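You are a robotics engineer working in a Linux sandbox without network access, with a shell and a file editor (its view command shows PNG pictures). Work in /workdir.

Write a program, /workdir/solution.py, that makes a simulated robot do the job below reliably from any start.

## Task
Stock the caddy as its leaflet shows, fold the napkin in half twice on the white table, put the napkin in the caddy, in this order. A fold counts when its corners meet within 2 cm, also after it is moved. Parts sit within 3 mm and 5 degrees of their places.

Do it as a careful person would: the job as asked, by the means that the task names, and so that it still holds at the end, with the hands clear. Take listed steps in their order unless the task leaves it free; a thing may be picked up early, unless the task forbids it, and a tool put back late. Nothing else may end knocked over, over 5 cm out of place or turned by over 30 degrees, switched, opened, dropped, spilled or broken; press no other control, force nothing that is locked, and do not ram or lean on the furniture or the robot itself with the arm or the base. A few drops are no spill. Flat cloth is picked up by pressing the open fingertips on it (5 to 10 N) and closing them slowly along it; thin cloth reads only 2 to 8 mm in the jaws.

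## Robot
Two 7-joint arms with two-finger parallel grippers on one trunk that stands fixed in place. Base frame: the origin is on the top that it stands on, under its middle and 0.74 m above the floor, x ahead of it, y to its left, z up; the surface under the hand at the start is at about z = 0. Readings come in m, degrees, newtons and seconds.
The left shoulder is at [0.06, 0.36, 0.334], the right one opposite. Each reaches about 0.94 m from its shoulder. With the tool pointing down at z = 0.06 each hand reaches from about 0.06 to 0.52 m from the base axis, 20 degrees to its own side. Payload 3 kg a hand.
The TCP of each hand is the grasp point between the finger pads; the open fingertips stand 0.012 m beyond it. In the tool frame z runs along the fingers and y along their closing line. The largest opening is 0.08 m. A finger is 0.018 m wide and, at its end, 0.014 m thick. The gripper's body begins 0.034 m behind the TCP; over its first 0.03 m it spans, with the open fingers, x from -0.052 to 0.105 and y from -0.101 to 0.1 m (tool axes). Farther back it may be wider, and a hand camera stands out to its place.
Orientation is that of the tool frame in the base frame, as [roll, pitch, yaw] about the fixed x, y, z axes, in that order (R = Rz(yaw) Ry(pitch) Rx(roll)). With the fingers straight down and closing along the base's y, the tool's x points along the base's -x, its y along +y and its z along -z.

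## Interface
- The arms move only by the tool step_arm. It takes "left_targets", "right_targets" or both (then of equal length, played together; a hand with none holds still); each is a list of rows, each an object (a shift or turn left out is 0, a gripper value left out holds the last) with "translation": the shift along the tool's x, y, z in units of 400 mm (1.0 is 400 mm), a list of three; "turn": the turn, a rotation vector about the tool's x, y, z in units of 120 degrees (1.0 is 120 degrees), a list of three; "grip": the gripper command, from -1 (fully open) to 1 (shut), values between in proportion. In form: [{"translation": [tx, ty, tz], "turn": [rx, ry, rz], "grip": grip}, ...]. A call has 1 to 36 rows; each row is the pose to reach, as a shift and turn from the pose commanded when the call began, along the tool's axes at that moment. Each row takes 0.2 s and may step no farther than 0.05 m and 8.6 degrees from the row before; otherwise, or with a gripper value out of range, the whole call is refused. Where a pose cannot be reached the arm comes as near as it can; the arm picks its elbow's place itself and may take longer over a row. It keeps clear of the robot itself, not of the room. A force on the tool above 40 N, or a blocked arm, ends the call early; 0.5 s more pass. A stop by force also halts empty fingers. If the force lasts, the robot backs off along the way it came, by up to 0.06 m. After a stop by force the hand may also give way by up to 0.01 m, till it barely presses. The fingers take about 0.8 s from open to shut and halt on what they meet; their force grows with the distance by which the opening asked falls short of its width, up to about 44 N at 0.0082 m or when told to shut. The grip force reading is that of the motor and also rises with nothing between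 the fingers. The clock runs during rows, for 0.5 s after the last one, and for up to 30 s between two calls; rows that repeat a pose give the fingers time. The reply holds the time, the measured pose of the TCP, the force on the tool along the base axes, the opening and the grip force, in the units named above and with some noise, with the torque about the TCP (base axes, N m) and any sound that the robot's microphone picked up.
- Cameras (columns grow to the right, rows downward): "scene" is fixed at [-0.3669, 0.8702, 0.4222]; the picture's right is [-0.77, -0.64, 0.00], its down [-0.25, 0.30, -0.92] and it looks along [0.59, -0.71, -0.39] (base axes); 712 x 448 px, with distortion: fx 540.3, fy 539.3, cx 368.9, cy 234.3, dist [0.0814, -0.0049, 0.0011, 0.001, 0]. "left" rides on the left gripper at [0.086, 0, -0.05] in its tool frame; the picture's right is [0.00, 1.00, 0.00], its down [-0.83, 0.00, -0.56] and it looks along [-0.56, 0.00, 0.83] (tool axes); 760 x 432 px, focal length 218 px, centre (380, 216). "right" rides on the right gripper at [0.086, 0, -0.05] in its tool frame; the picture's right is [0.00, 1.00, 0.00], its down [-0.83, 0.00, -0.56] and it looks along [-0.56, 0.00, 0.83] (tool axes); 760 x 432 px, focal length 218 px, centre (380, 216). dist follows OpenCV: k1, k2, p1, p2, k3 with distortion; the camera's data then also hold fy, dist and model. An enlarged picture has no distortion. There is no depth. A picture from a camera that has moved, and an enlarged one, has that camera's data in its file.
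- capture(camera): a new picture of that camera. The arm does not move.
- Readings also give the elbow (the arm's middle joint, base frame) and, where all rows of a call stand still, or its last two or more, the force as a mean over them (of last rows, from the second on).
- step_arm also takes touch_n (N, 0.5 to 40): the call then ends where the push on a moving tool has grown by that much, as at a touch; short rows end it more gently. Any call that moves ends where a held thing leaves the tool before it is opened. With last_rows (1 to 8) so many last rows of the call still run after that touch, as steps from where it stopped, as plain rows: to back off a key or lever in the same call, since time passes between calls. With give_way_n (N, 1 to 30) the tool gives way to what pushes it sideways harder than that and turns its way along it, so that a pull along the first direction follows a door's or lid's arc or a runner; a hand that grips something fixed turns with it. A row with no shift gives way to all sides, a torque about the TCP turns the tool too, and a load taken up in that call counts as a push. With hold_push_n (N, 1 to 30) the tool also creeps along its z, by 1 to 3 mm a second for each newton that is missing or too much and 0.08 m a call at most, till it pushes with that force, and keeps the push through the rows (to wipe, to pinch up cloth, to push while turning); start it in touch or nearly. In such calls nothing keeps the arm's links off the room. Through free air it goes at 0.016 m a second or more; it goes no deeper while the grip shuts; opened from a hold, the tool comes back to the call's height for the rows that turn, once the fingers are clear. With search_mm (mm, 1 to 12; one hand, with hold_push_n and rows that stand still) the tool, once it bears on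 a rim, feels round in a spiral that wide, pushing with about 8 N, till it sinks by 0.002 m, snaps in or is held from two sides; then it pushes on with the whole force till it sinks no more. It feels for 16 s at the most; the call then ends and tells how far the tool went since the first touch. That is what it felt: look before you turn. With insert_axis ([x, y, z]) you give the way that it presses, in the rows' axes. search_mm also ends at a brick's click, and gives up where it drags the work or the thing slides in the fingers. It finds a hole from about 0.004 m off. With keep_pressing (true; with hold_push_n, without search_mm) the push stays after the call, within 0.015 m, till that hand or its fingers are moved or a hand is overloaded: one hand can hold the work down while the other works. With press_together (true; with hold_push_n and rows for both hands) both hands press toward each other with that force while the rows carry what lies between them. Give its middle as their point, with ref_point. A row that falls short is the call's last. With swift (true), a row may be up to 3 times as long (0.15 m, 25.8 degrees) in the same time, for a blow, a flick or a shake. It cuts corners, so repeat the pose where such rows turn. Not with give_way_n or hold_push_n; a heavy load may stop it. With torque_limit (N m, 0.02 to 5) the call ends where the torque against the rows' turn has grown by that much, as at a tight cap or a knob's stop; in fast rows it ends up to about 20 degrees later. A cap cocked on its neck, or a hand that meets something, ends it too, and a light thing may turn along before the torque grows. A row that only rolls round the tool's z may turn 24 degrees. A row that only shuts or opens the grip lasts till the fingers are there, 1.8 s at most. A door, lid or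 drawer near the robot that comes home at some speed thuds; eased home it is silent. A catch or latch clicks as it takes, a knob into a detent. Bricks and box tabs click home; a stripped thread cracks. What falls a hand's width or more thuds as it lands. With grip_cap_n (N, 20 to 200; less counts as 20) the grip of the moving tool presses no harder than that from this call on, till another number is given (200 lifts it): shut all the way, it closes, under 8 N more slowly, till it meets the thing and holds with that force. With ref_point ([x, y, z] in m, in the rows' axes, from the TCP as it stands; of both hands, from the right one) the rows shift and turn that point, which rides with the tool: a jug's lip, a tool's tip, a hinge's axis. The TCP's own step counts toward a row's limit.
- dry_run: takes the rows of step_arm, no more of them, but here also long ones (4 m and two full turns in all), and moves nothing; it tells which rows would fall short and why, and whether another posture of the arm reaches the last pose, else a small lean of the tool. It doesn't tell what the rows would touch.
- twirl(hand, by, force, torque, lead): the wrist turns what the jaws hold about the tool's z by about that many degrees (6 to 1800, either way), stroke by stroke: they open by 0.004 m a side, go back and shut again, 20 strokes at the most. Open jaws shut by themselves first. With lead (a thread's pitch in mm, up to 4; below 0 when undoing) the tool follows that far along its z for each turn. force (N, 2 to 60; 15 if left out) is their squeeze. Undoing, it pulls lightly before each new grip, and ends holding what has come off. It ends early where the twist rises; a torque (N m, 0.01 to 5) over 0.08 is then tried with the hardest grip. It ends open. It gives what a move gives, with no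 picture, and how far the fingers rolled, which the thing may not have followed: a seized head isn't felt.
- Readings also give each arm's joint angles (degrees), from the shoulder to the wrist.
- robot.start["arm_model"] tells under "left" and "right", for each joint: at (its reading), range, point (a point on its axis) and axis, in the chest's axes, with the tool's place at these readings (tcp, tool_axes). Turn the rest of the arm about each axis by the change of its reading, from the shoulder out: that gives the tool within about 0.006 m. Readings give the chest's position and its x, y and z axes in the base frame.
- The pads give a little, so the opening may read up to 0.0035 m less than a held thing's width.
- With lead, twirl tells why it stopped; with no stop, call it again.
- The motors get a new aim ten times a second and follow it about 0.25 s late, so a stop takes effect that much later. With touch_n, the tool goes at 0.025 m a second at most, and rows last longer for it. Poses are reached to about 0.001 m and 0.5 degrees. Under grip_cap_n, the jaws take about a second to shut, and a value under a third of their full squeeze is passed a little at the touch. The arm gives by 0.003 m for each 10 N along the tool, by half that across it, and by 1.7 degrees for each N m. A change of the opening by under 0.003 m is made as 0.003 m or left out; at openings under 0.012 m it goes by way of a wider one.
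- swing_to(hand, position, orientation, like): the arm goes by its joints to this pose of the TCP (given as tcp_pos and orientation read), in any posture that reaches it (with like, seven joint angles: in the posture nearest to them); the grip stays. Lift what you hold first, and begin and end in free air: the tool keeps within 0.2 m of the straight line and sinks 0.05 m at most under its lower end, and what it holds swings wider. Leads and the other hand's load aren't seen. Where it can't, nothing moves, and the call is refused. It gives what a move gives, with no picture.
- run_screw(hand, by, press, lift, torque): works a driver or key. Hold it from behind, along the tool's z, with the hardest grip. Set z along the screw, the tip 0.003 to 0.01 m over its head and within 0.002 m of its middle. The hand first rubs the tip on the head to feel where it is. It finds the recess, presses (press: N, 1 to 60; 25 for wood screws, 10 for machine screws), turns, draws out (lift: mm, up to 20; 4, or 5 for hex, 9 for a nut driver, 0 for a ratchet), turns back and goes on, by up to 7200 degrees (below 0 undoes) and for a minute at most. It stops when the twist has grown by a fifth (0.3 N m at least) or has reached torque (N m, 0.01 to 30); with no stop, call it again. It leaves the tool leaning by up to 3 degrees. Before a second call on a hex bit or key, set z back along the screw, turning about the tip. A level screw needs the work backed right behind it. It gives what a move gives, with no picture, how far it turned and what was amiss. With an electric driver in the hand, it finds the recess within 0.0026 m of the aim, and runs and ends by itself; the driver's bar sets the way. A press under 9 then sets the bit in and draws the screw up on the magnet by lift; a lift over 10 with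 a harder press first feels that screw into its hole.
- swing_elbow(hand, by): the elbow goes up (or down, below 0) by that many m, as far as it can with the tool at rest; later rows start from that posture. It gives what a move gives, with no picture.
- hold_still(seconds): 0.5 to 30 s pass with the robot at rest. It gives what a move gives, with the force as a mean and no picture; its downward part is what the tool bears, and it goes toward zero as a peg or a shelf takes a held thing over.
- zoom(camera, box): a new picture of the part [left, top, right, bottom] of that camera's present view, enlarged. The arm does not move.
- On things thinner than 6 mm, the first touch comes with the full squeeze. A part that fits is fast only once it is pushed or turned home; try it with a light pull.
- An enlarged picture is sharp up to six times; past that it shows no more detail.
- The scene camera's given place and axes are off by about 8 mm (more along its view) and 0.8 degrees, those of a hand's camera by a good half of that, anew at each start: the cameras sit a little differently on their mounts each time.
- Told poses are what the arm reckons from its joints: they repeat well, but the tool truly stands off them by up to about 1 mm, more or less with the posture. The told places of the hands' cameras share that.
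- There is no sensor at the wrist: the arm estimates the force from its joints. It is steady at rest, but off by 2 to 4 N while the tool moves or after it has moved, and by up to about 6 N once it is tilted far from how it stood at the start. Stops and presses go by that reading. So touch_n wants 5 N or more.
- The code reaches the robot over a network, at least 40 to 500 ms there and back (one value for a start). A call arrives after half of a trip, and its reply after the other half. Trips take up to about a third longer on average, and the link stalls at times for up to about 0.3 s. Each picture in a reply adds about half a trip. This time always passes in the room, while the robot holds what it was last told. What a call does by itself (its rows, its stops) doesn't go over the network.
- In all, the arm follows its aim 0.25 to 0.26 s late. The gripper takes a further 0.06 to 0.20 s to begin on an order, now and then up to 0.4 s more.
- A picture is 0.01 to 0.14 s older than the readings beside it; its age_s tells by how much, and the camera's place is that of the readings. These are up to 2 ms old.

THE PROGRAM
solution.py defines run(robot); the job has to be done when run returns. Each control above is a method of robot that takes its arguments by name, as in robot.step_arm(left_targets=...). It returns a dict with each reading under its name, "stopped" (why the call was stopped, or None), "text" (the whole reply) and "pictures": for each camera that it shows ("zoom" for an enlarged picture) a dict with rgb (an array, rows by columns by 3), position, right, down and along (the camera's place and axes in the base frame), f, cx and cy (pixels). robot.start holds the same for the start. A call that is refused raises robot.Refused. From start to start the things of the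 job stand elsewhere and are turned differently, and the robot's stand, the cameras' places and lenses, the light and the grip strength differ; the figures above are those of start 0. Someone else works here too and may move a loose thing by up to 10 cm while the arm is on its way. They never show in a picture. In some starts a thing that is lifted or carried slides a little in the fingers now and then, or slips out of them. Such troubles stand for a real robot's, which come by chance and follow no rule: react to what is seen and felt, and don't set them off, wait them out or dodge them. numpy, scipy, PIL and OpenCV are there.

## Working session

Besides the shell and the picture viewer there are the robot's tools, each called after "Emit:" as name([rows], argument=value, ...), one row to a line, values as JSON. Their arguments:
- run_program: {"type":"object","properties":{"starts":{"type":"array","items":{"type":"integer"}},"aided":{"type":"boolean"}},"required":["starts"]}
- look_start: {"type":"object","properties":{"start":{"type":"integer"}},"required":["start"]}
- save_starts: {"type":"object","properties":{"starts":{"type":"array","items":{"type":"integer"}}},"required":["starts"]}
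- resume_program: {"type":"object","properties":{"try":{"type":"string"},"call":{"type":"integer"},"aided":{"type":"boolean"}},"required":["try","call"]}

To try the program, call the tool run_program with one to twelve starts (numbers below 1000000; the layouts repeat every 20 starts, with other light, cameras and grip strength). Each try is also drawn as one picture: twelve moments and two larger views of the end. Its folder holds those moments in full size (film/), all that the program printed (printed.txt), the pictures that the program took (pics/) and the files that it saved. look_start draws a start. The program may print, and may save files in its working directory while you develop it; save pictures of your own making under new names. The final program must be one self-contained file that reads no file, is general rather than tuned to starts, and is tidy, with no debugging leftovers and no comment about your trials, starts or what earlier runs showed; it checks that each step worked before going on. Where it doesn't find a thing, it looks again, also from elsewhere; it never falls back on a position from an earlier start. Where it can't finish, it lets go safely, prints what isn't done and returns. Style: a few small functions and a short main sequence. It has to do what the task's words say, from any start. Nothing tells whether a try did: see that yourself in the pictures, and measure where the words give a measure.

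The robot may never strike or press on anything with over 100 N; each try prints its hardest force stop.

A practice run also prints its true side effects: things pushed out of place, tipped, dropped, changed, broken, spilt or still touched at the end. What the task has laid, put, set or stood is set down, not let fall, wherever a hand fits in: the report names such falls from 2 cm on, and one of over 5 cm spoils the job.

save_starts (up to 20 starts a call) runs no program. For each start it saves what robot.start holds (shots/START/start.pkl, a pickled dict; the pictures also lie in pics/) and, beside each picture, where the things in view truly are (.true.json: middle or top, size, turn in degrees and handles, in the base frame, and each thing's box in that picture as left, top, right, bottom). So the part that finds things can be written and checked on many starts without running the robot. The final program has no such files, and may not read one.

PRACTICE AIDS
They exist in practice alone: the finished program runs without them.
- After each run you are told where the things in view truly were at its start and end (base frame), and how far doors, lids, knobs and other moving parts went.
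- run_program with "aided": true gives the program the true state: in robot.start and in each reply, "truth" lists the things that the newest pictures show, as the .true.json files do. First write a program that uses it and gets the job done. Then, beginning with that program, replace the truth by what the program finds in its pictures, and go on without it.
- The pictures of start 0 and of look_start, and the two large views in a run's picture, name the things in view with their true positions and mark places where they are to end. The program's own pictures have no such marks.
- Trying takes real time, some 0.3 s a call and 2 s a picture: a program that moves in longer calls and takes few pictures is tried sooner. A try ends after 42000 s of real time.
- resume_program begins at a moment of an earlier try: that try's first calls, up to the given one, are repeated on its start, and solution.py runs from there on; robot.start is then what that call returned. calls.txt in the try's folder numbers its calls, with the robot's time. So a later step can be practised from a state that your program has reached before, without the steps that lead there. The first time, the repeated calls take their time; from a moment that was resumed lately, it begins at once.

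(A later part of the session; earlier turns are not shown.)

```bash
cd /workdir && wc -l src/*.py && cat src/10_motion.py
```

```text
  219 src/10_motion.py
   79 src/20_sight.py
   52 src/30_parts.py
  106 src/35_partsight.py
  157 src/40_stock.py
   74 src/50_clothsight.py
  326 src/60_cloth.py
 1013 total
"""Stocks the table caddy as its leaflet shows, folds the napkin in half twice and lays it in the caddy."""
from collections import namedtuple
from contextlib import suppress
from itertools import product

import cv2
import numpy as np
from scipy import ndimage
from scipy.optimize import least_squares
from scipy.spatial.transform import Rotation

SIDE = {"left": 1, "right": -1}
UP = np.array([0.0, 0.0, 1.0])
WIDEST = 0.08
FLIP = Rotation.from_euler("y", 180, degrees=True)


class Trouble(Exception):
    """A step did not work."""


def at(spot, z):
    return np.array([spot[0], spot[1], z], float)


def towards(degrees):
    angle = np.radians(degrees)
    return np.stack([np.cos(angle), np.sin(angle)], -1)


def heading(vector):
    return np.degrees(np.arctan2(vector[1], vector[0]))


def length(vector):
    return np.linalg.norm(vector, axis=-1)


def wrapped(degrees, middle=0.0, period=360.0):
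    return (degrees - middle + period / 2) % period - period / 2 + middle


# ---------------------------------------------------------------- arms

class Pose(namedtuple("Pose", "x y z yaw tilt lean", defaults=(0.0, 0.0))):
    """Fingers down. Yaw 0 has the camera on the robot's side, tilt raises the camera, lean tips the hand sideways."""

    @property
    def place(self):
        return np.array(self[:3])

    @property
    def spot(self):
        return np.array(self[:2])

    @property
    def turn(self):
        return Rotation.from_euler("xyz", [self.lean, self.tilt, self.yaw], degrees=True) * FLIP

    def height(self, z):
        return self._replace(z=z)

    def shifted(self, across=(0.0, 0.0), up=0.0):
        return self._replace(x=self.x + across[0], y=self.y + across[1], z=self.z + up)

    def leaning(self, bearing, angle):
        """The same place and yaw, with the wrist tipped by that angle towards the bearing."""
        tilt, lean = angle * towards(self.yaw - bearing)
        return self._replace(tilt=tilt, lean=lean)


class Linkage:
    """One arm's kinematics, to tell beforehand what posture a move leads to."""

    def __init__(self, hand, start):
        self.side = SIDE[hand]
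        self.model = {key: np.array(value) for key, value in start["arm_model"][hand].items()}
        self.chest = np.array(start["chest position"]), np.array(start["chest axes"]).T
        self.shoulder = (self.chest[0] + self.chest[1] @ self.model["point"][0])[:2]

    def forward(self, joints):
        model, (shift, turn), axes, points = self.model, self.chest, [], []
        spins = Rotation.from_rotvec(model["axis"] * (joints - model["at"])[:, None], degrees=True).as_matrix()
        for axis, point, spin in zip(model["axis"], model["point"], spins):
            axes.append(turn @ axis)
            points.append(turn @ point + shift)
            shift, turn = shift + turn @ (point - spin @ point), turn @ spin
        return turn @ model["tcp"] + shift, turn @ model["tool_axes"].T, np.array(axes), np.array(points)

    def solve(self, joints, pose, rounds=3):
        joints, place, turn = np.array(joints, float), pose.place, pose.turn.as_matrix()
        for _ in range(rounds):
            tcp, tool, axes, points = self.forward(joints)
            miss = np.r_[place - tcp, Rotation.from_matrix(turn @ tool.T).as_rotvec()]
            slope = np.vstack([np.cross(axes, tcp - points).T, axes.T])
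            step = np.degrees(slope.T @ np.linalg.solve(slope @ slope.T + 1e-5 * np.eye(6), miss))
            joints += step / max(1.0, np.abs(step).max() / 20)
        return joints

    def middle_yaw(self, spot):
        return heading(spot - self.shoulder) + self.side * self.model["range"][6].mean()

    def unwound(self, pose):
        """The same pose with its yaw counted the way round that the wrist can turn."""
        return pose._replace(yaw=wrapped(pose.yaw, self.middle_yaw(pose.spot)))

    def easy_posture(self, pose):
        """Joint angles for a pose with the elbow straight up."""
        pose, bearing = self.unwound(pose), heading(pose.spot - self.shoulder)
        joints = np.array([-self.side * bearing, 10, 0, 120, 0, 50, self.side * (pose.yaw - bearing)])
        for _ in range(4):
            joints[0], joints[2] = joints[0] + joints[2] / 2, joints[2] / 2
            joints = self.solve(joints, pose, 5)
        return joints

    def follows(self, joints, poses, spare=0.5):
        """Whether the arm gets through the poses with its joints off their ends and its elbow tucked in."""
        low, high = self.model["range"].T
        for pose in poses:
            joints = self.solve(joints, pose)
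            tcp, _, _, points = self.forward(joints)
            if (length(tcp - pose.place) > 0.003 or min(*(joints - low), *(high - joints)) < spare
                    or self.side * (points[3][1] - self.shoulder[1]) > 0.17):
                return False
        return True


def between(routes, speed=0.2, ease=1):
    """Cuts routes of equally many poses, one for each hand, into rows. Changes of pace take ease rows."""
    routes = np.array(routes, float).swapaxes(0, 1)
    rows = [routes[0]] * (ease - 1)
    for first, last in zip(routes, routes[1:]):
        step = last - first
        count = int(max(length(step[:, :3]).max() / (0.2 * speed), length(step[:, 3:]).max() / 7.5)) + 1
        rows += [first + step * (row + 1) / count for row in range(count)]
    rows += [routes[-1]] * (ease - 1)
    rows = [np.mean(rows[row:row + ease], 0) for row in range(len(rows) - ease + 1)]
    return [[Pose(*pose) for pose in track] for track in np.swapaxes(rows, 0, 1)]


class Arms:
    """The robot's controls in base coordinates, with its newest readings."""

    def __init__(self, robot):
        self.robot = robot
        self.now = dict(robot.start)
        self.links = {hand: Linkage(hand, robot.start) for hand in SIDE}
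        self.mount = np.zeros(6)
        self.failed_spots = []

    def call(self, name, **arguments):
        try:
            reply = getattr(self.robot, name)(**arguments)
        except self.robot.Refused as refusal:
            raise Trouble(f"{name} was refused: {refusal}") from None
        self.now.update(reply)
        return reply

    def pose(self, hand):
        turn = Rotation.from_euler("xyz", self.now[hand + "_orientation"], degrees=True)
        lean, tilt, yaw = (turn * FLIP).as_euler("xyz", degrees=True)
        return self.links[hand].unwound(Pose(*self.now[hand + "_tcp_pos"], yaw, tilt, lean))

    def gap(self, hand):
        return self.now[hand + "_finger_gap"]

    def rows(self, hand, poses, gaps):
        here = self.pose(hand)
        back = here.turn.inv()
        rows = [{"translation": (back.apply(pose.place - here.place) / 0.4).tolist(),
                 "turn": ((back * pose.turn).as_rotvec(degrees=True) / 120).tolist()} for pose in poses]
        for row, gap in zip(rows, gaps):
            row["grip"] = float(np.clip(1 - 2 * gap / WIDEST, -1, 1))
        return rows

    def travel(self, routes, speed=0.2, ease=1, gap=None, **options):
        """Takes the hands together through their poses on straight lines."""
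        if not routes:
            return None
        lines = [[self.pose(hand), *map(self.links[hand].unwound, route)] for hand, route in routes.items()]
        tracks = dict(zip(routes, between(lines, speed, ease)))
        for hand, track in tracks.items():
            if not self.links[hand].follows(self.now[hand + "_joint angles"], track):
                raise Trouble(f"the {hand} arm cannot make a move safely")
        for first in range(0, len(track), 36):
            reply = self.call("step_arm", **options, **{
                hand + "_targets": self.rows(hand, track[first:first + 36], [] if gap is None else [gap])
                for hand, track in tracks.items()})
            if "out of reach" in reply["text"] or reply["stopped"] and "touch_n" not in options:
                raise Trouble(f"a move ended early: {reply['stopped'] or 'out of reach'}")
            if reply["stopped"]:
                break
        return reply

    def move(self, hand, *route, **options):
        return self.travel({hand: route}, **options)

    def settle(self, hand, *route, **options):
        """A move that takes out what the arm falls short by at its end."""
        if len(route) > 1 or length(self.pose(hand).place - route[0].place) > 0.002:
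            self.move(hand, *route, **options)
        for _ in range(2):
            if length(self.pose(hand).spot - route[-1].spot) > 0.0004:
                self.move(hand, route[-1])

    def swing(self, hand, pose):
        """Goes through free air by the joints, which also brings the elbow back up."""
        self.call("swing_to", hand=hand, position=pose.place.tolist(),
                  orientation=pose.turn.as_euler("xyz", degrees=True).tolist(),
                  like=self.links[hand].easy_posture(pose).tolist())
        if length(self.pose(hand).place - pose.place) > 0.01:
            raise Trouble(f"the {hand} arm did not get where it was sent")

    def grip(self, hands, gaps, shifts=0.0, rises=0.0, **options):
        """Works the jaws, a row for each gap, with a small move of the hand to go with each."""
        moves = list(zip(np.broadcast_to(shifts, (len(gaps), 2)), np.broadcast_to(rises, len(gaps))))
        return self.call("step_arm", **options, **{
            hand + "_targets": self.rows(hand, [self.pose(hand).shifted(*move) for move in moves], gaps)
            for hand in hands})
```

```bash
cd /workdir && cat src/60_cloth.py
```

```text
# ---------------------------------------------------------------- handling the napkin

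# The part of the table that both hands reach, the heading along which they draw the cloth side by side,
# and the bounds that they keep to while they work on it.
BENCH, AHEAD = np.array([0.38, -0.135]), 40
BOUNDS = np.float32([(0.12, -0.2), (0.3, -0.4), (0.78, -0.4), (0.78, -0.06), (0.54, -0.045), (0.54, 0.165), (0.12, 0.165)])
BENCH_AXES = towards(np.array([AHEAD, AHEAD + 90]))
ASIDE = {"left": Pose(0.33, 0.14, 0.25, -45), "right": Pose(0.5, -0.5, 0.24, 0)}
OVERVIEW = Pose(0.51, -0.21, 0.29, 0, 30)
SKIM, PLEAT, HANG = 0.019, 0.049, 0.145
OPEN_HAND = hand_points(WIDEST)


def bench(ahead, left):
    return BENCH + (ahead, left) @ BENCH_AXES


def see_napkin(arms):
    arms.swing("right", OVERVIEW)
    return Napkin(Chart(look(arms, BENCH, 0.28, 0), BENCH, 0.3, 0.002))


def eased(arms, hand, grasp):
    """Near its own shoulder an arm cannot press lightly, so the wrist is tipped away from it as far as needed."""
    outward = grasp.spot - arms.links[hand].shoulder
    tilt = 280 * max(0.42 - length(outward), 0) / np.cos(np.radians(grasp.yaw - heading(outward)))
    return grasp._replace(tilt=tilt)


def workable(arms, hand, grasp):
    """Whether the hand has room for a pinch, at a spot where none has just failed."""
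    links = arms.links[hand]
    spots = (grasp.place + grasp.turn.apply(OPEN_HAND))[:, :2]
    return (-14 < grasp.tilt < 35 and length(grasp.spot - links.shoulder) < 0.76
            and abs(wrapped(grasp.yaw - links.middle_yaw(grasp.spot))) < 155
            and all(length(grasp.spot - spot) > 0.05 for spot in arms.failed_spots[-4:])
            and all(cv2.pointPolygonTest(BOUNDS, spot, False) > 0 for spot in spots))


def first_workable(arms, hand, napkin, grasps):
    grasps = (eased(arms, hand, grasp) for grasp in grasps if napkin.bears(grasp))
    return next((grasp for grasp in grasps if workable(arms, hand, grasp)), None)


def check_hold(arms, hands):
    if not all(0.0011 < arms.gap(hand) < 0.02 for hand in hands):
        raise Trouble("the napkin is not between the fingers")


def shut(arms, hands):
    """Cloth that gives way between the jaws can halt them early, so they bite again till they squeeze."""
    for _ in range(3):
        loose = [hand for hand in hands if arms.now[hand + "_grasp_force"] < 13 or arms.gap(hand) > 0.006]
        if loose:
            print('   reshut',[(h,arms.gap(h),arms.now[h+'_grasp_force']) for h in loose]) #DEBUG
            arms.grip(loose, [max(map(arms.gap, loose)) + 0.008])
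            arms.grip(loose, [0])
    print('   pinch',*[(h,vu(arms.pose(h).spot),round(arms.pose(h).yaw),round(arms.pose(h).tilt),arms.gap(h),round(arms.now[h+'_grasp_force'])) for h in hands],round(arms.now['time_s'])) #DEBUG
    check_hold(arms, hands)


def gather(arms, grasps, wide=PLEAT, narrow=0.013, push=8, pinning=(0.0, 0.0)):
    """The pressed fingertips push up a pleat and ease off. The pinning finger stays put."""
    arms.travel({hand: [grasp.height(SKIM + abs(grasp.tilt) / 10000)] for hand, grasp in grasps.items()})
    gaps, down = [wide] * 5, [*grasps.values()][-1].turn.inv().apply(-UP).tolist()
    for _ in range(3):
        gaps += [*np.linspace(gaps[-1], narrow, int((gaps[-1] - narrow) / 0.0034) + 1)[1:]]
        shifts = np.outer(gaps[0] - np.array(gaps), pinning) / 2
        stopped = arms.grip(grasps, gaps, shifts, hold_push_n=push, insert_axis=down)["stopped"]
        if stopped and "left the tool" not in stopped:
            raise Trouble(f"a pinch ended early: {stopped}")
        gaps = [max(map(arms.gap, grasps))]
        if gaps[0] < narrow + 0.009:
            break
    return gaps[0], 0.0015 + 0.0003 * push * (not stopped)


def pinch(arms, grasps, wide=PLEAT, **options):
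    if None in grasps.values():
        raise Trouble("the napkin cannot be pinched where it lies")
    arms.failed_spots += [grasp.spot for grasp in grasps.values()]
    for hand, grasp in grasps.items():
        arms.swing(hand, grasp.height(0.13))
    arms.travel({hand: [grasp.height(0.045)] for hand, grasp in grasps.items()}, gap=wide)
    gap, rise = gather(arms, grasps, wide, **options)
    arms.grip(grasps, [gap, gap, gap / 2, 0], rises=rise)
    shut(arms, grasps)
    arms.failed_spots.clear()


def lift(arms, poses):
    arms.travel({hand: [arms.pose(hand).shifted(up=0.06), pose] for hand, pose in poses.items()}, speed=0.16, ease=3)


def trail(arms, ends, bearing, steps, **options):
    """Moves the cloth along the bearing by steps that are given as distances behind and above the ends."""
    arms.travel({hand: [end.shifted(-back * towards(bearing), up) for back, up in steps]
                 for hand, end in ends.items()}, **options)
    check_hold(arms, ends)


def lay_halves(arms, ends, bearing, hang=HANG):
    """Lays down cloth that hangs in two halves. A calm, shallow landing keeps their hems from tucking under."""
    trail(arms, ends, bearing, [(hang + 0.09, hang + 0.03)], speed=0.14, ease=3)
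    landing = [(hang + 0.08, hang + 0.01), (hang - 0.03, hang - 0.03), (0.02, 0.012), (0, 0)]
    trail(arms, ends, bearing, landing, speed=0.11, ease=3)
    cz(arms,'landed') #DEBUG
    lay_over(arms, SIDE, bearing, 0.05)
    let_go(arms)


def span(arms):
    return length(arms.pose("left").place - arms.pose("right").place)


def abreast(arms, middle, z, bearing, apart):
    """Where both hands get when they move as one, to face the bearing on either side of a spot."""
    turn = wrapped(bearing + 90 - heading(arms.pose("left").spot - arms.pose("right").spot))
    return {hand: Pose(*(middle + side * apart / 2 * towards(bearing + 90)), z, arms.pose(hand).yaw + turn)
            for hand, side in SIDE.items()}


def lay_taut(arms, z):
    """Pulls the cloth taut between the hands, swings its lower edge out and draws it towards the robot."""
    aloft = bench(0.085, -0.01), 0.35, AHEAD
    lift(arms, abreast(arms, *aloft, max(span(arms) - 0.015, 0.2)))
    check_hold(arms, SIDE)
    arms.travel({hand: [pose] for hand, pose in abreast(arms, *aloft, 0.44).items()}, speed=0.02, touch_n=7)
    print('   taut %.3f'%span(arms),[round(float(arms.now[h+'_ft_force'][:2]@BENCH_AXES[1])) for h in SIDE]) #DEBUG
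    apart = span(arms) - 0.007
    slant = np.interp(apart, (0.305, 0.335), (0, 1))
    bearing, hang = AHEAD + 18 * slant, 0.265 - 0.05 * slant
    end = bench(0.11 * slant - 0.115, -0.167 - 0.075 * slant) + apart / 2 * towards(bearing + 90)
    landing = [(hang, hang + 0.04), (hang - 0.04, hang - 0.025), (0.02, 0.012), (0, 0)]
    trail(arms, abreast(arms, end, max(z, 0.022 + 0.03 * slant), bearing, apart), bearing + 180, landing, speed=0.18)
    lay_over(arms, SIDE, bearing + 180, 0.035)


def lay_over(arms, hands, bearing, sweep):
    """The jaws open, and the rear finger tips the standing pleat over ahead."""
    shifts = np.outer([0.005, 0.015, 0.025, (0.015 + sweep) / 2, sweep], towards(bearing))
    arms.grip(hands, [0.02, 0.04, 0.04, 0.04, 0.04], shifts, [0, 0, 0.002, 0.008, 0.02])


def let_go(arms):
    """Sets down what the hands hold, raises them and takes the left one out of the picture."""
    holding = [hand for hand in SIDE if arms.gap(hand) < 0.03]
    astray = {hand: arms.pose(hand) for hand in holding if max(arms.pose(hand)[1:3]) > 0.08}
    with suppress(Trouble):
        arms.travel({hand: [pose._replace(y=min(pose.y, 0.05), z=0.06)] for hand, pose in astray.items()}, speed=0.12)
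    if holding:
        arms.grip(holding, [0.04], rises=0.004)
    low = {hand: arms.pose(hand) for hand in SIDE if arms.pose(hand).z < 0.12}
    outward = np.clip(max([0, *((BENCH - pose.spot) @ BENCH_AXES[0] - 0.05 for pose in low.values())]), 0, 0.08)
    arms.travel({hand: [pose.height(0.05)] for hand, pose in low.items() if pose.z < 0.04})
    arms.travel({hand: [pose.shifted(up=0.04), pose.shifted(outward * BENCH_AXES[0]).height(0.15)]
                 for hand, pose in low.items()}, gap=WIDEST)
    if span(arms) < 0.2:
        arms.move("left", arms.pose("left").shifted(0.16 * BENCH_AXES[1], 0.03))
    if length(arms.pose("left").place - ASIDE["left"].place) > 0.01:
        arms.swing("left", ASIDE["left"])


def edge_grasps(hand, edges, score):
    """Pinches that close along the outline, the best first."""
    return [Pose(*(edge.spot + 0.015 * towards(edge.inward)), 0, wrapped(edge.inward, -60 * SIDE[hand], 180))
            for edge in sorted(edges, key=score, reverse=True)]


def draw_out(arms):
    """Lets the cloth hang from the left hand and trails it over the table, its lowest corner last."""
    yaw = AHEAD - 90
    far = Pose(*bench(0.01, -0.165), 0.475, yaw).leaning(AHEAD + 90, 25)
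    arms.move("left", arms.pose("left").shifted(up=0.12), far.shifted(0.015 * BENCH_AXES[1]))
    arms.move("left", far, speed=0.01)
    arms.move("left", Pose(*bench(0.115, 0.22), 0.09, yaw), Pose(*bench(0.135, 0.27), 0.07, yaw - 20), speed=0.14)
    check_hold(arms, ["left"])


def first_hold(arms, napkin, attempt):
    """A corner for the left hand or, every other time, an outlying piece of hem."""
    corners = [Pose(*(tip.spot + 0.04 * towards(tip.inward)), 0, tip.inward)
               for tip in sorted(napkin.tips(), key=lambda tip: -tip.merit) if tip.merit > 0.3 and attempt % 2 == 0]
    hems = edge_grasps("left", napkin.edges(), lambda edge: edge.merit + 2 * length(edge.spot - napkin.middle))
    return first_workable(arms, "left", napkin, corners + hems)


def second_hold(arms, napkin):
    """A piece of hem far from the left hand but short of the farthest corner, so that the halves hang unevenly."""
    held = arms.pose("left").spot
    best = length(napkin.outline - held).max() - 0.055
    far = [edge for edge in napkin.edges() if length(edge.spot - held) > 0.275]
    grasps = edge_grasps("right", far, lambda edge: edge.merit - 3 * max(length(edge.spot - held) - best, 0))
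    return first_workable(arms, "right", napkin, grasps)


def shake_out(arms, napkin, attempt):
    """Gets a heaped napkin into both hands, by a single layer at two points far apart."""
    arms.swing("right", ASIDE["right"])
    pinch(arms, {"left": first_hold(arms, napkin, attempt)})
    draw_out(arms)
    for tries_left in (1, 0):
        pinch(arms, {"right": second_hold(arms, see_napkin(arms))})
        if arms.gap("right") < 0.0027 or not tries_left:
            return
        arms.failed_spots.append(arms.pose("right").spot)
        arms.grip(["right"], [0.04])
        arms.move("right", arms.pose("right").height(0.14))


def side_holds(arms, napkin):
    """A pinch for each hand at the ends of a long straight side that faces away from the robot, if there is one."""
    for right, left in napkin.sides():
        bearing, grasps = heading(left - right), {}
        for hand, end in (("right", right), ("left", left)):
            spots = napkin.nearest(end - SIDE[hand] * np.arange(0.016, 0.12, 0.004)[:, None] * towards(bearing))
            grasps[hand] = first_workable(arms, hand, napkin, [
                Pose(*(spot + 0.034 * towards(bearing + 90)), 0, bearing - 180) for spot in spots])
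        if (all(grasps.values()) and abs(wrapped(bearing - AHEAD - 80)) < 40
                and length(grasps["left"].spot - grasps["right"].spot) > 0.205):
            return grasps
    return None


def shape(napkin, ahead, across, stray):
    """The napkin's corners, if it lies as a rectangle with its sides in those ranges, else None."""
    corners = napkin.frame(AHEAD)
    sides, (least, most) = length(np.roll(corners, -1, 0) - corners), np.transpose([ahead, across] * 2)
    strays = [*length(napkin.nearest(corners) - corners),
              *(abs(cv2.pointPolygonTest(np.float32(corners), spot, True)) for spot in napkin.outline)]
    if (sides>least-0.05).all(): print('   shape',np.round(1000*sides).astype(int).tolist(),np.round(1000*np.array(strays[:4])).astype(int).tolist(),round(1000*max(strays[4:])),'dg',round(1000*float(np.diff(length(corners[:2]-corners[2:]))[0]))) #DEBUG
    return corners if np.all((least < sides) & (sides < most)) and max(strays) < stray else None


def spread(arms):
    """Shakes the napkin out, then smooths it by one hem and by the opposite one till it lies square."""
    smoothed = 0
    for attempt in range(20):
        napkin = see_napkin(arms)
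        corners = shape(napkin, (0.278, 0.335), (0.316, 0.342), 0.008 + 0.002 * smoothed)
        if corners is not None and smoothed >= 2:
            return corners
        print('   A%.2f'%(napkin.area/CLOTH**2)) #DEBUG
        if arms.now['time_s']>GIVE_UP: raise RuntimeError('no spread') #DEBUG
        doubled = smoothed and napkin.area < 0.6 * CLOTH ** 2
        grasps = None if doubled else side_holds(arms, napkin)
        with suppress(Trouble):
            if grasps:
                pinch(arms, grasps)
                lay_taut(arms, 0.022)
                smoothed += 1
            else:
                smoothed = 0
                shake_out(arms, napkin, attempt)
                lay_taut(arms, 0.05)
        let_go(arms)
    raise Trouble("the napkin would not lie open")


def fold_first(arms, corners):
    """Lifted by the middles of two opposite hems, the napkin hangs in halves and is laid down so."""
    grasps = {}
    for hand, near, far in (("right", *corners[:2]), ("left", *corners[:1:-1])):
        along, left = towards(heading(far - near) + np.array([0, 90]))
        grasp = Pose(*(far - CLOTH / 2 * along - SIDE[hand] * 0.014 * left), 0, heading(-left))
        grasps[hand] = eased(arms, hand, grasp)
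    pinch(arms, grasps)
    apart = span(arms) + 0.003
    lift(arms, abreast(arms, bench(0.03, -0.025), HANG + 0.05, AHEAD, apart))
    shot(arms,'hang1') #DEBUG
    lay_halves(arms, abreast(arms, bench(-0.072, -0.022), 0.022, AHEAD, apart), AHEAD + 180)


def fold_second(arms, corners):
    """A ridge is raised across the middle, from the first crease and from the hems, and both hands lift it."""
    bearing = heading(corners[2:].sum(0) - corners[:2].sum(0)) - 90
    along, left = towards(bearing + np.array([0, 90]))
    hem = Pose(*(corners[1:3].mean(0) - 0.018 * along), 0.045, bearing, 33)
    crease = Pose(*(hem.spot - 0.13 * along), 0.017, bearing)
    arms.move("right", crease.shifted(0.03 * along - 0.24 * left, 0.17), gap=0.04)
    arms.swing("left", crease.height(0.13))
    arms.move("left", crease.height(hem.z), gap=PLEAT)
    gather(arms, {"left": crease}, PLEAT, 0.029)
    cz(arms,'crease') #DEBUG
    arms.move("left", crease.height(hem.z), hem, gap=0.052)
    shot(arms,'over','left') #DEBUG
    gap, rise = gather(arms, {"left": hem}, 0.052, 0.013, 14)
    cz(arms,'stroke') #DEBUG
    arms.grip(["left"], [gap, gap, gap / 2, 0], rises=rise)
    shut(arms, ["left"])
    shot(arms,'pinch2','left'); cz(arms,'hem') #DEBUG
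    over = crease.shifted(-0.016 * along, 0.028)
    arms.move("right", over.shifted(-0.08 * left, 0.015), over, crease.shifted(-0.008 * along, 0.012))
    arms.move("right", crease, speed=0.08)
    arms.grip(["right"], [0.03, 0.015, 0])
    shut(arms, ["right"])
    shot(arms,'both','left'); cz(arms,'both') #DEBUG
    ends = {"left": Pose(*bench(0.07, -0.115), 0.023, AHEAD, 33), "right": Pose(*bench(-0.06, -0.115), 0.02, AHEAD)}
    lift(arms, {hand: end.shifted(0.12 * left, HANG + 0.03) for hand, end in ends.items()})
    shot(arms,'hang2'); cz(arms,'hang') #DEBUG
    if truth(arms,'napkin') and np.array(truth(arms,'napkin')[0]['own_corners'])[:,2].min()<0.004 and DRY: raise RuntimeError('dropped') #DEBUG
    lay_halves(arms, ends, AHEAD - 90)


def stow(arms, corners, caddy):
    """Takes the folded napkin by its second crease and draws it low over the caddy's rim into the tray."""
    yaw = heading(corners[1] - corners[0])
    inward = towards(yaw + 90)
    grasp = Pose(*(corners[:2].mean(0) + 0.01 * inward), 0, yaw, 20)
    pinch(arms, {"right": grasp}, pinning=inward)
    shot(arms,'pinch3') #DEBUG
    gate = Pose(*caddy.spot(TRAY_MIDDLE + (-0.015, 0.17)), 0.062, caddy.angle - 18, 20)
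    inside = Pose(*caddy.spot(TRAY_MIDDLE + (0, -0.01)), 0.062, caddy.angle, 20, -8)
    end = Pose(*caddy.spot(TRAY_MIDDLE + (0, -0.04)), 0.035, caddy.angle, 20, -14)
    arms.move("right", grasp.height(0.03), gate, speed=0.07)
    shot(arms,'gate') #DEBUG
    if DRY: arms.move('right',gate.height(0.04)); lay_over(arms,['right'],-90,0.035); return let_go(arms) #DEBUG
    arms.move("right", inside, speed=0.07)
    shot(arms,'inside') #DEBUG
    arms.move("right", end, speed=0.07)
    shot(arms,'end') #DEBUG
    check_hold(arms, ["right"])
    lay_over(arms, ["right"], caddy.angle - 90, 0.025)
    arms.move("right", arms.pose("right").shifted(up=0.05), end.height(0.2))
```

```bash
cd /workdir && cat src/50_clothsight.py; cat exp/cl.py exp/e20.py exp/dev.py build.sh
```

```text
# ---------------------------------------------------------------- seeing the napkin

CLOTH, CHECKS = 0.33, 0.029
Edge = namedtuple("Edge", "spot inward merit")


class Napkin:
    """The checked cloth as it lies in a chart. Its outline runs anticlockwise."""

    def __init__(self, chart):
        red, yellow, _ = np.moveaxis(chart.shades, 2, 0)
        self.chart, dye = chart, red - 0.6 * np.maximum(yellow, 0)
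        patches, count = ndimage.label(closed(opened(dye > 0.09, 1), 10))
        checks = ndimage.sum_labels(dye > 0.5, patches, np.arange(count + 1))
        if checks[1:].max(initial=0) < 1000:
            raise Trouble("the napkin is not in sight")
        self.mask = ndimage.binary_fill_holes(patches == 1 + checks[1:].argmax())
        self.outline = chart.outline(self.mask)
        self.spots, self.shade = chart.grid[self.mask], chart.logs[self.mask][:, 1]
        self.area, self.middle = len(self.spots) * chart.step ** 2, self.spots.mean(0)

    def nearest(self, spots):
        return self.outline[length(self.outline - spots[..., None, :]).argmin(-1)]

    def weave(self, spot, bearing):
        """How clearly the checks near a spot run along and across the bearing, as they do along a hem."""
        near = length(self.spots - spot) < 0.045
        spots, shade = self.spots[near][::3], self.shade[near][::3]
        bearings = bearing + np.arange(-9, 10, 3)
        waves = [np.exp(2j * np.pi / CHECKS * spots @ towards(bearings + side).T) for side in (0, 90)]
        return np.abs((shade - shade.mean()) @ waves).min(0).max() / (len(shade) * shade.std())

    def tips(self):
        """The outline's sharp points. The merit is high at the cloth's own corners."""
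        around = towards(np.arange(0, 360, 5)) * np.array([0.02, 0.028, 0.036])[:, None, None]
        covered = self.chart.read(self.mask, self.outline[:, None, None] + around)
        angles = 360 * covered.mean((1, 2))
        tips = []
        for index in np.argsort(angles)[:np.sum(angles < 150)]:
            spot, inward = self.outline[index], heading(around[covered[index]].sum(0))
            if all(length(spot - tip.spot) > 0.03 for tip in tips):
                tips.append(Edge(spot, inward, self.weave(spot, inward + 45) - abs(angles[index] - 88) / 150))
        return tips

    def edges(self):
        """Spots all along the outline. The merit is high at hems and low at folds."""
        chords = np.roll(self.outline, -30, 0) - np.roll(self.outline, 30, 0)
        return [Edge(spot, heading(chord) + 90, self.weave(spot, heading(chord)))
                for spot, chord in zip(self.outline[::8], chords[::8])]

    def sides(self):
        """Both ends of each straight stretch of the outline, the longest first."""
        ends = cv2.approxPolyDP(np.float32(self.outline), 0.025, True)[:, 0].astype(float)
        return sorted(zip(ends, np.roll(ends, -1, 0)), key=lambda side: -length(side[1] - side[0]))

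    def bears(self, grasp):
        """Whether both fingertips would stand on cloth."""
        pads = np.array(list(product((-0.007, 0.007), (-0.029, -0.02, 0.02, 0.029))))
        return self.chart.read(self.mask, grasp.spot + pads @ towards(grasp.yaw + np.array([0, 90]))).all()

    def frame(self, bearing):
        """The corners where four lines along its edges meet, anticlockwise from the near right one."""
        middle, size, angle = cv2.minAreaRect(np.float32(self.outline))
        shares = (self.outline - middle) @ towards(np.array([angle, angle + 90])).T / size
        sectors = angle + heading(shares.T)
        lines = []
        for outward in wrapped(angle, bearing, 90) + np.array([180, 270, 0, 90]):
            edge = np.float32(1000 * self.outline[np.abs(wrapped(sectors - outward)) < 40])
            way, through = cv2.fitLine(edge, cv2.DIST_HUBER, 0, 0, 0).reshape(2, 2) / 1000
            lines.append(np.cross(at(through, 1), at(way, 0)))
        corners = np.cross(lines, np.roll(lines, -1, 0))
        return corners[:, :2] / corners[:, 2:]

def P(*v): return np.array(v,float)
def vu(p): return np.round(1000*(np.array(p)[...,:2]-BENCH)@BENCH_AXES.T).astype(int).tolist()
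def nap(a,tag=''):
    t=truth(a,'napkin')
    if t:
        c=np.array(t[0]['own_corners'])
        print('   T',tag,vu(c),'z',np.round(c[:,2]*1000).astype(int),'open',t[0]['lies_open'],'top',t[0]['top_z'])
        return c
def gaps(c,tag=''):
    if c is not None: print('   GAPS',tag,{f'{i}{j}':int(1000*length(c[i]-c[j])) for i,j in combinations(range(4),2) if length(c[i]-c[j])<0.12})
_look=look
KIND=['survey']
def look(a,*x):
    v=_look(a,*x); note(a,KIND[0])
    if KIND[0]!='survey': nap(a,KIND[0])
    return v
def shot(a,tag,cam='right',box=None):
    a.call('zoom',camera=cam,box=box) if box else a.call('capture',camera=cam)
    note(a,tag); return nap(a,tag)
def corners(a):
    t=truth(a,'napkin'); return np.array(t[0]['own_corners']) if t else None
def draglay(a,h,d,drop,run,z1=0.02):
    p=a.pose(h)
    return [p.height(drop+0.03).shifted(-0.02*d),p.height(drop+0.03).shifted((run-drop-0.05)*d),p.height(drop-0.02).shifted((run-drop+0.02)*d),p.height(0.035).shifted((run-0.025)*d),p.height(z1).shifted(run*d)]
def begin(a):
    s=which(a); a.mount=np.array(MOUNTS[s]); a.swing('left',ASIDE['left']); return s

def cz(a,tag):
    t=truth(a,'napkin')
    if t: c=np.array(t[0]['own_corners']); print('  ',tag,str(vu(c)).replace(', ',','),np.round(1000*c[:,2]).astype(int),t[0]['top_z'])
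def skew(n,q):
    from scipy.optimize import minimize
    b=heading(q[1]+q[2]-q[0]-q[3]); k=(n.spots-q[0])@towards(b)>0.05; d,s=n.spots[k][::3],n.shade[k][::3]; s=s-s.mean()
    r=[minimize(lambda x:-abs(s@np.exp(2j*np.pi*1000/x[0]*(d@towards(x[1])))),[29.5,c],method='Nelder-Mead',options=dict(xatol=0.02,fatol=1,initial_simplex=[[29.5,c],[29,c],[29.5,c+1]])).x for c in (b,b+90)]
    return 'skew %.1f'%(r[1][1]-r[0][1]-90)
def main(a):
    global CAP,GIVE_UP,DRY
    s=which(a); DRY=s in CLOTH_ONLY; CAP=400 if DRY else 640
    if DRY: a.mount=np.array(MOUNTS[s]); caddy=Caddy(0.357,-0.52,0)
    a.swing('left',ASIDE['left'])
    if not DRY: caddy=stock_caddy(a); a.move('right',a.pose('right').height(0.22),gap=WIDEST); print('MOUNT',a.mount.round(5).tolist(),caddy)
    GIVE_UP=CAP-130
    for _ in range(3):
      try:
        KIND[0]='spread'; q=spread(a); print('   FLAT',skew(LAST[0],q))
        fold_first(a,q); KIND[0]='fold1'; n=see_napkin(a); gaps(corners(a),'1')
        q=shape(n,(0.14,0.182),(0.29,0.36),0.03)
        if q is None: continue
        fold_second(a,q); KIND[0]='fold2'; n=see_napkin(a); gaps(corners(a),'2')
        q=shape(n,(0.13,0.2),(0.13,0.2),0.03)
        if q is None or DRY: GIVE_UP=CAP; continue
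        stow(a,q,caddy); KIND[0]='carry'
        a.move('right',Pose(0.42,-0.5,0.25,0,30)); look(a,caddy.spot(),0.2,0.01)
        return gaps(corners(a),'3')
      except Trouble: let_go(a)
LAST=[0]; _see=see_napkin
def see_napkin(a): LAST[0]=_see(a); return LAST[0]
CLOTH_ONLY=(1,5,9)

import time, pickle
from itertools import combinations
np.set_printoptions(precision=4, suppress=True, linewidth=200)
LOG=[]
_call=Arms.call
STD=('time_s','left_','right_','chest','left j','right j')
def _dbg(self,name,**kw):
    if self.now['time_s']>CAP: raise RuntimeError('cap')
    r=_call(self,name,**kw)
    LOG.append((name,kw,{k:v for k,v in self.now.items() if k not in('pictures','arm_model')}))
    if name in('step_arm','hold_still','swing_to','swing_elbow') and VERB:
        hs=[h for h in SIDE if h+'_targets' in kw or kw.get('hand')==h] or SIDE
        extra=' | '.join(l for l in r['text'].split('\n') if not l.startswith(STD))
        opt={k:v for k,v in kw.items() if 'targets' not in k and k not in('position','orientation','like','hand','insert_axis')}
        print(f"#{len(LOG)} t={r['time_s']}",*[f"{h[0]} {self.pose(h).place} {np.round(self.pose(h)[3:]).astype(int)} F{r[h+'_ft_force']} g{self.gap(h)}/{r[h+'_grasp_force']}" for h in hs],opt or '',extra[:170])
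    return r
Arms.call=_dbg
VERB=False
Trouble.__init__=lambda s,m:(print('TROUBLE',m),Exception.__init__(s,m))[1]
CAP=200
def dump():
    pickle.dump(LOG,open('log.pkl','wb'))
def truth(arms,name):
    return [t for t in arms.now.get('truth',[]) if t['name']==name]
def run(robot):
    t=time.time()
    try: main(Arms(robot))
    except Exception as e:
        import traceback; print('EXC',repr(e),[(f.name,f.lineno) for f in traceback.extract_tb(e.__traceback__)])
    finally:
        dump(); print('real',time.time()-t, time.strftime('%H:%M:%S')); print('.\n'*3+' '*2500)
KEYS= [(0.5487, -0.1106, 0.3148), (0.5551, -0.0698, 0.2702), (0.5526, -0.0891, 0.3403), (0.5119, -0.0772, 0.2455), (0.6273, -0.0347, 0.3399), (0.5533, -0.0859, 0.2898), (0.4854, -0.0008, 0.3099), (0.5508, -0.1007, 0.2924), (0.5492, -0.1087, 0.2578), (0.5919, -0.1164, 0.2392), (0.5491, -0.1075, 0.2732), (0.5564, -0.0925, 0.2858), (0.4851, -0.0014, 0.3195), (0.5563, -0.06, 0.2754), (0.567, -0.0413, 0.3465), (0.4853, -0.0061, 0.2427), (0.523, -0.022, 0.3162), (0.5816, -0.1031, 0.344), (0.5497, -0.1054, 0.3307), (0.55, -0.1029, 0.328)]
def which(a):
    d=np.linalg.norm(np.array(KEYS)-a.pose('left').place,axis=1)
    return int(d.argmin()) if d.min()<0.002 else None
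META=[]
def note(a,kind,part=None):
    META.append((len(LOG),kind,part,a.now.get('truth'))); pickle.dump(META,open('meta.pkl','wb'))

def P(*v): return np.array(v,float)
def nap(a):
    t=truth(a,'napkin')
    if t:
        c=np.array(t[0]['own_corners'])
        print('   napkin',t[0]['own_corners'],t[0]['lies_open'],t[0]['top_z'])
        return c
#!/bin/bash
cat src/[0-8]*.py exp/dev.py "$@" > solution.py && python3 -m py_compile solution.py && date
```

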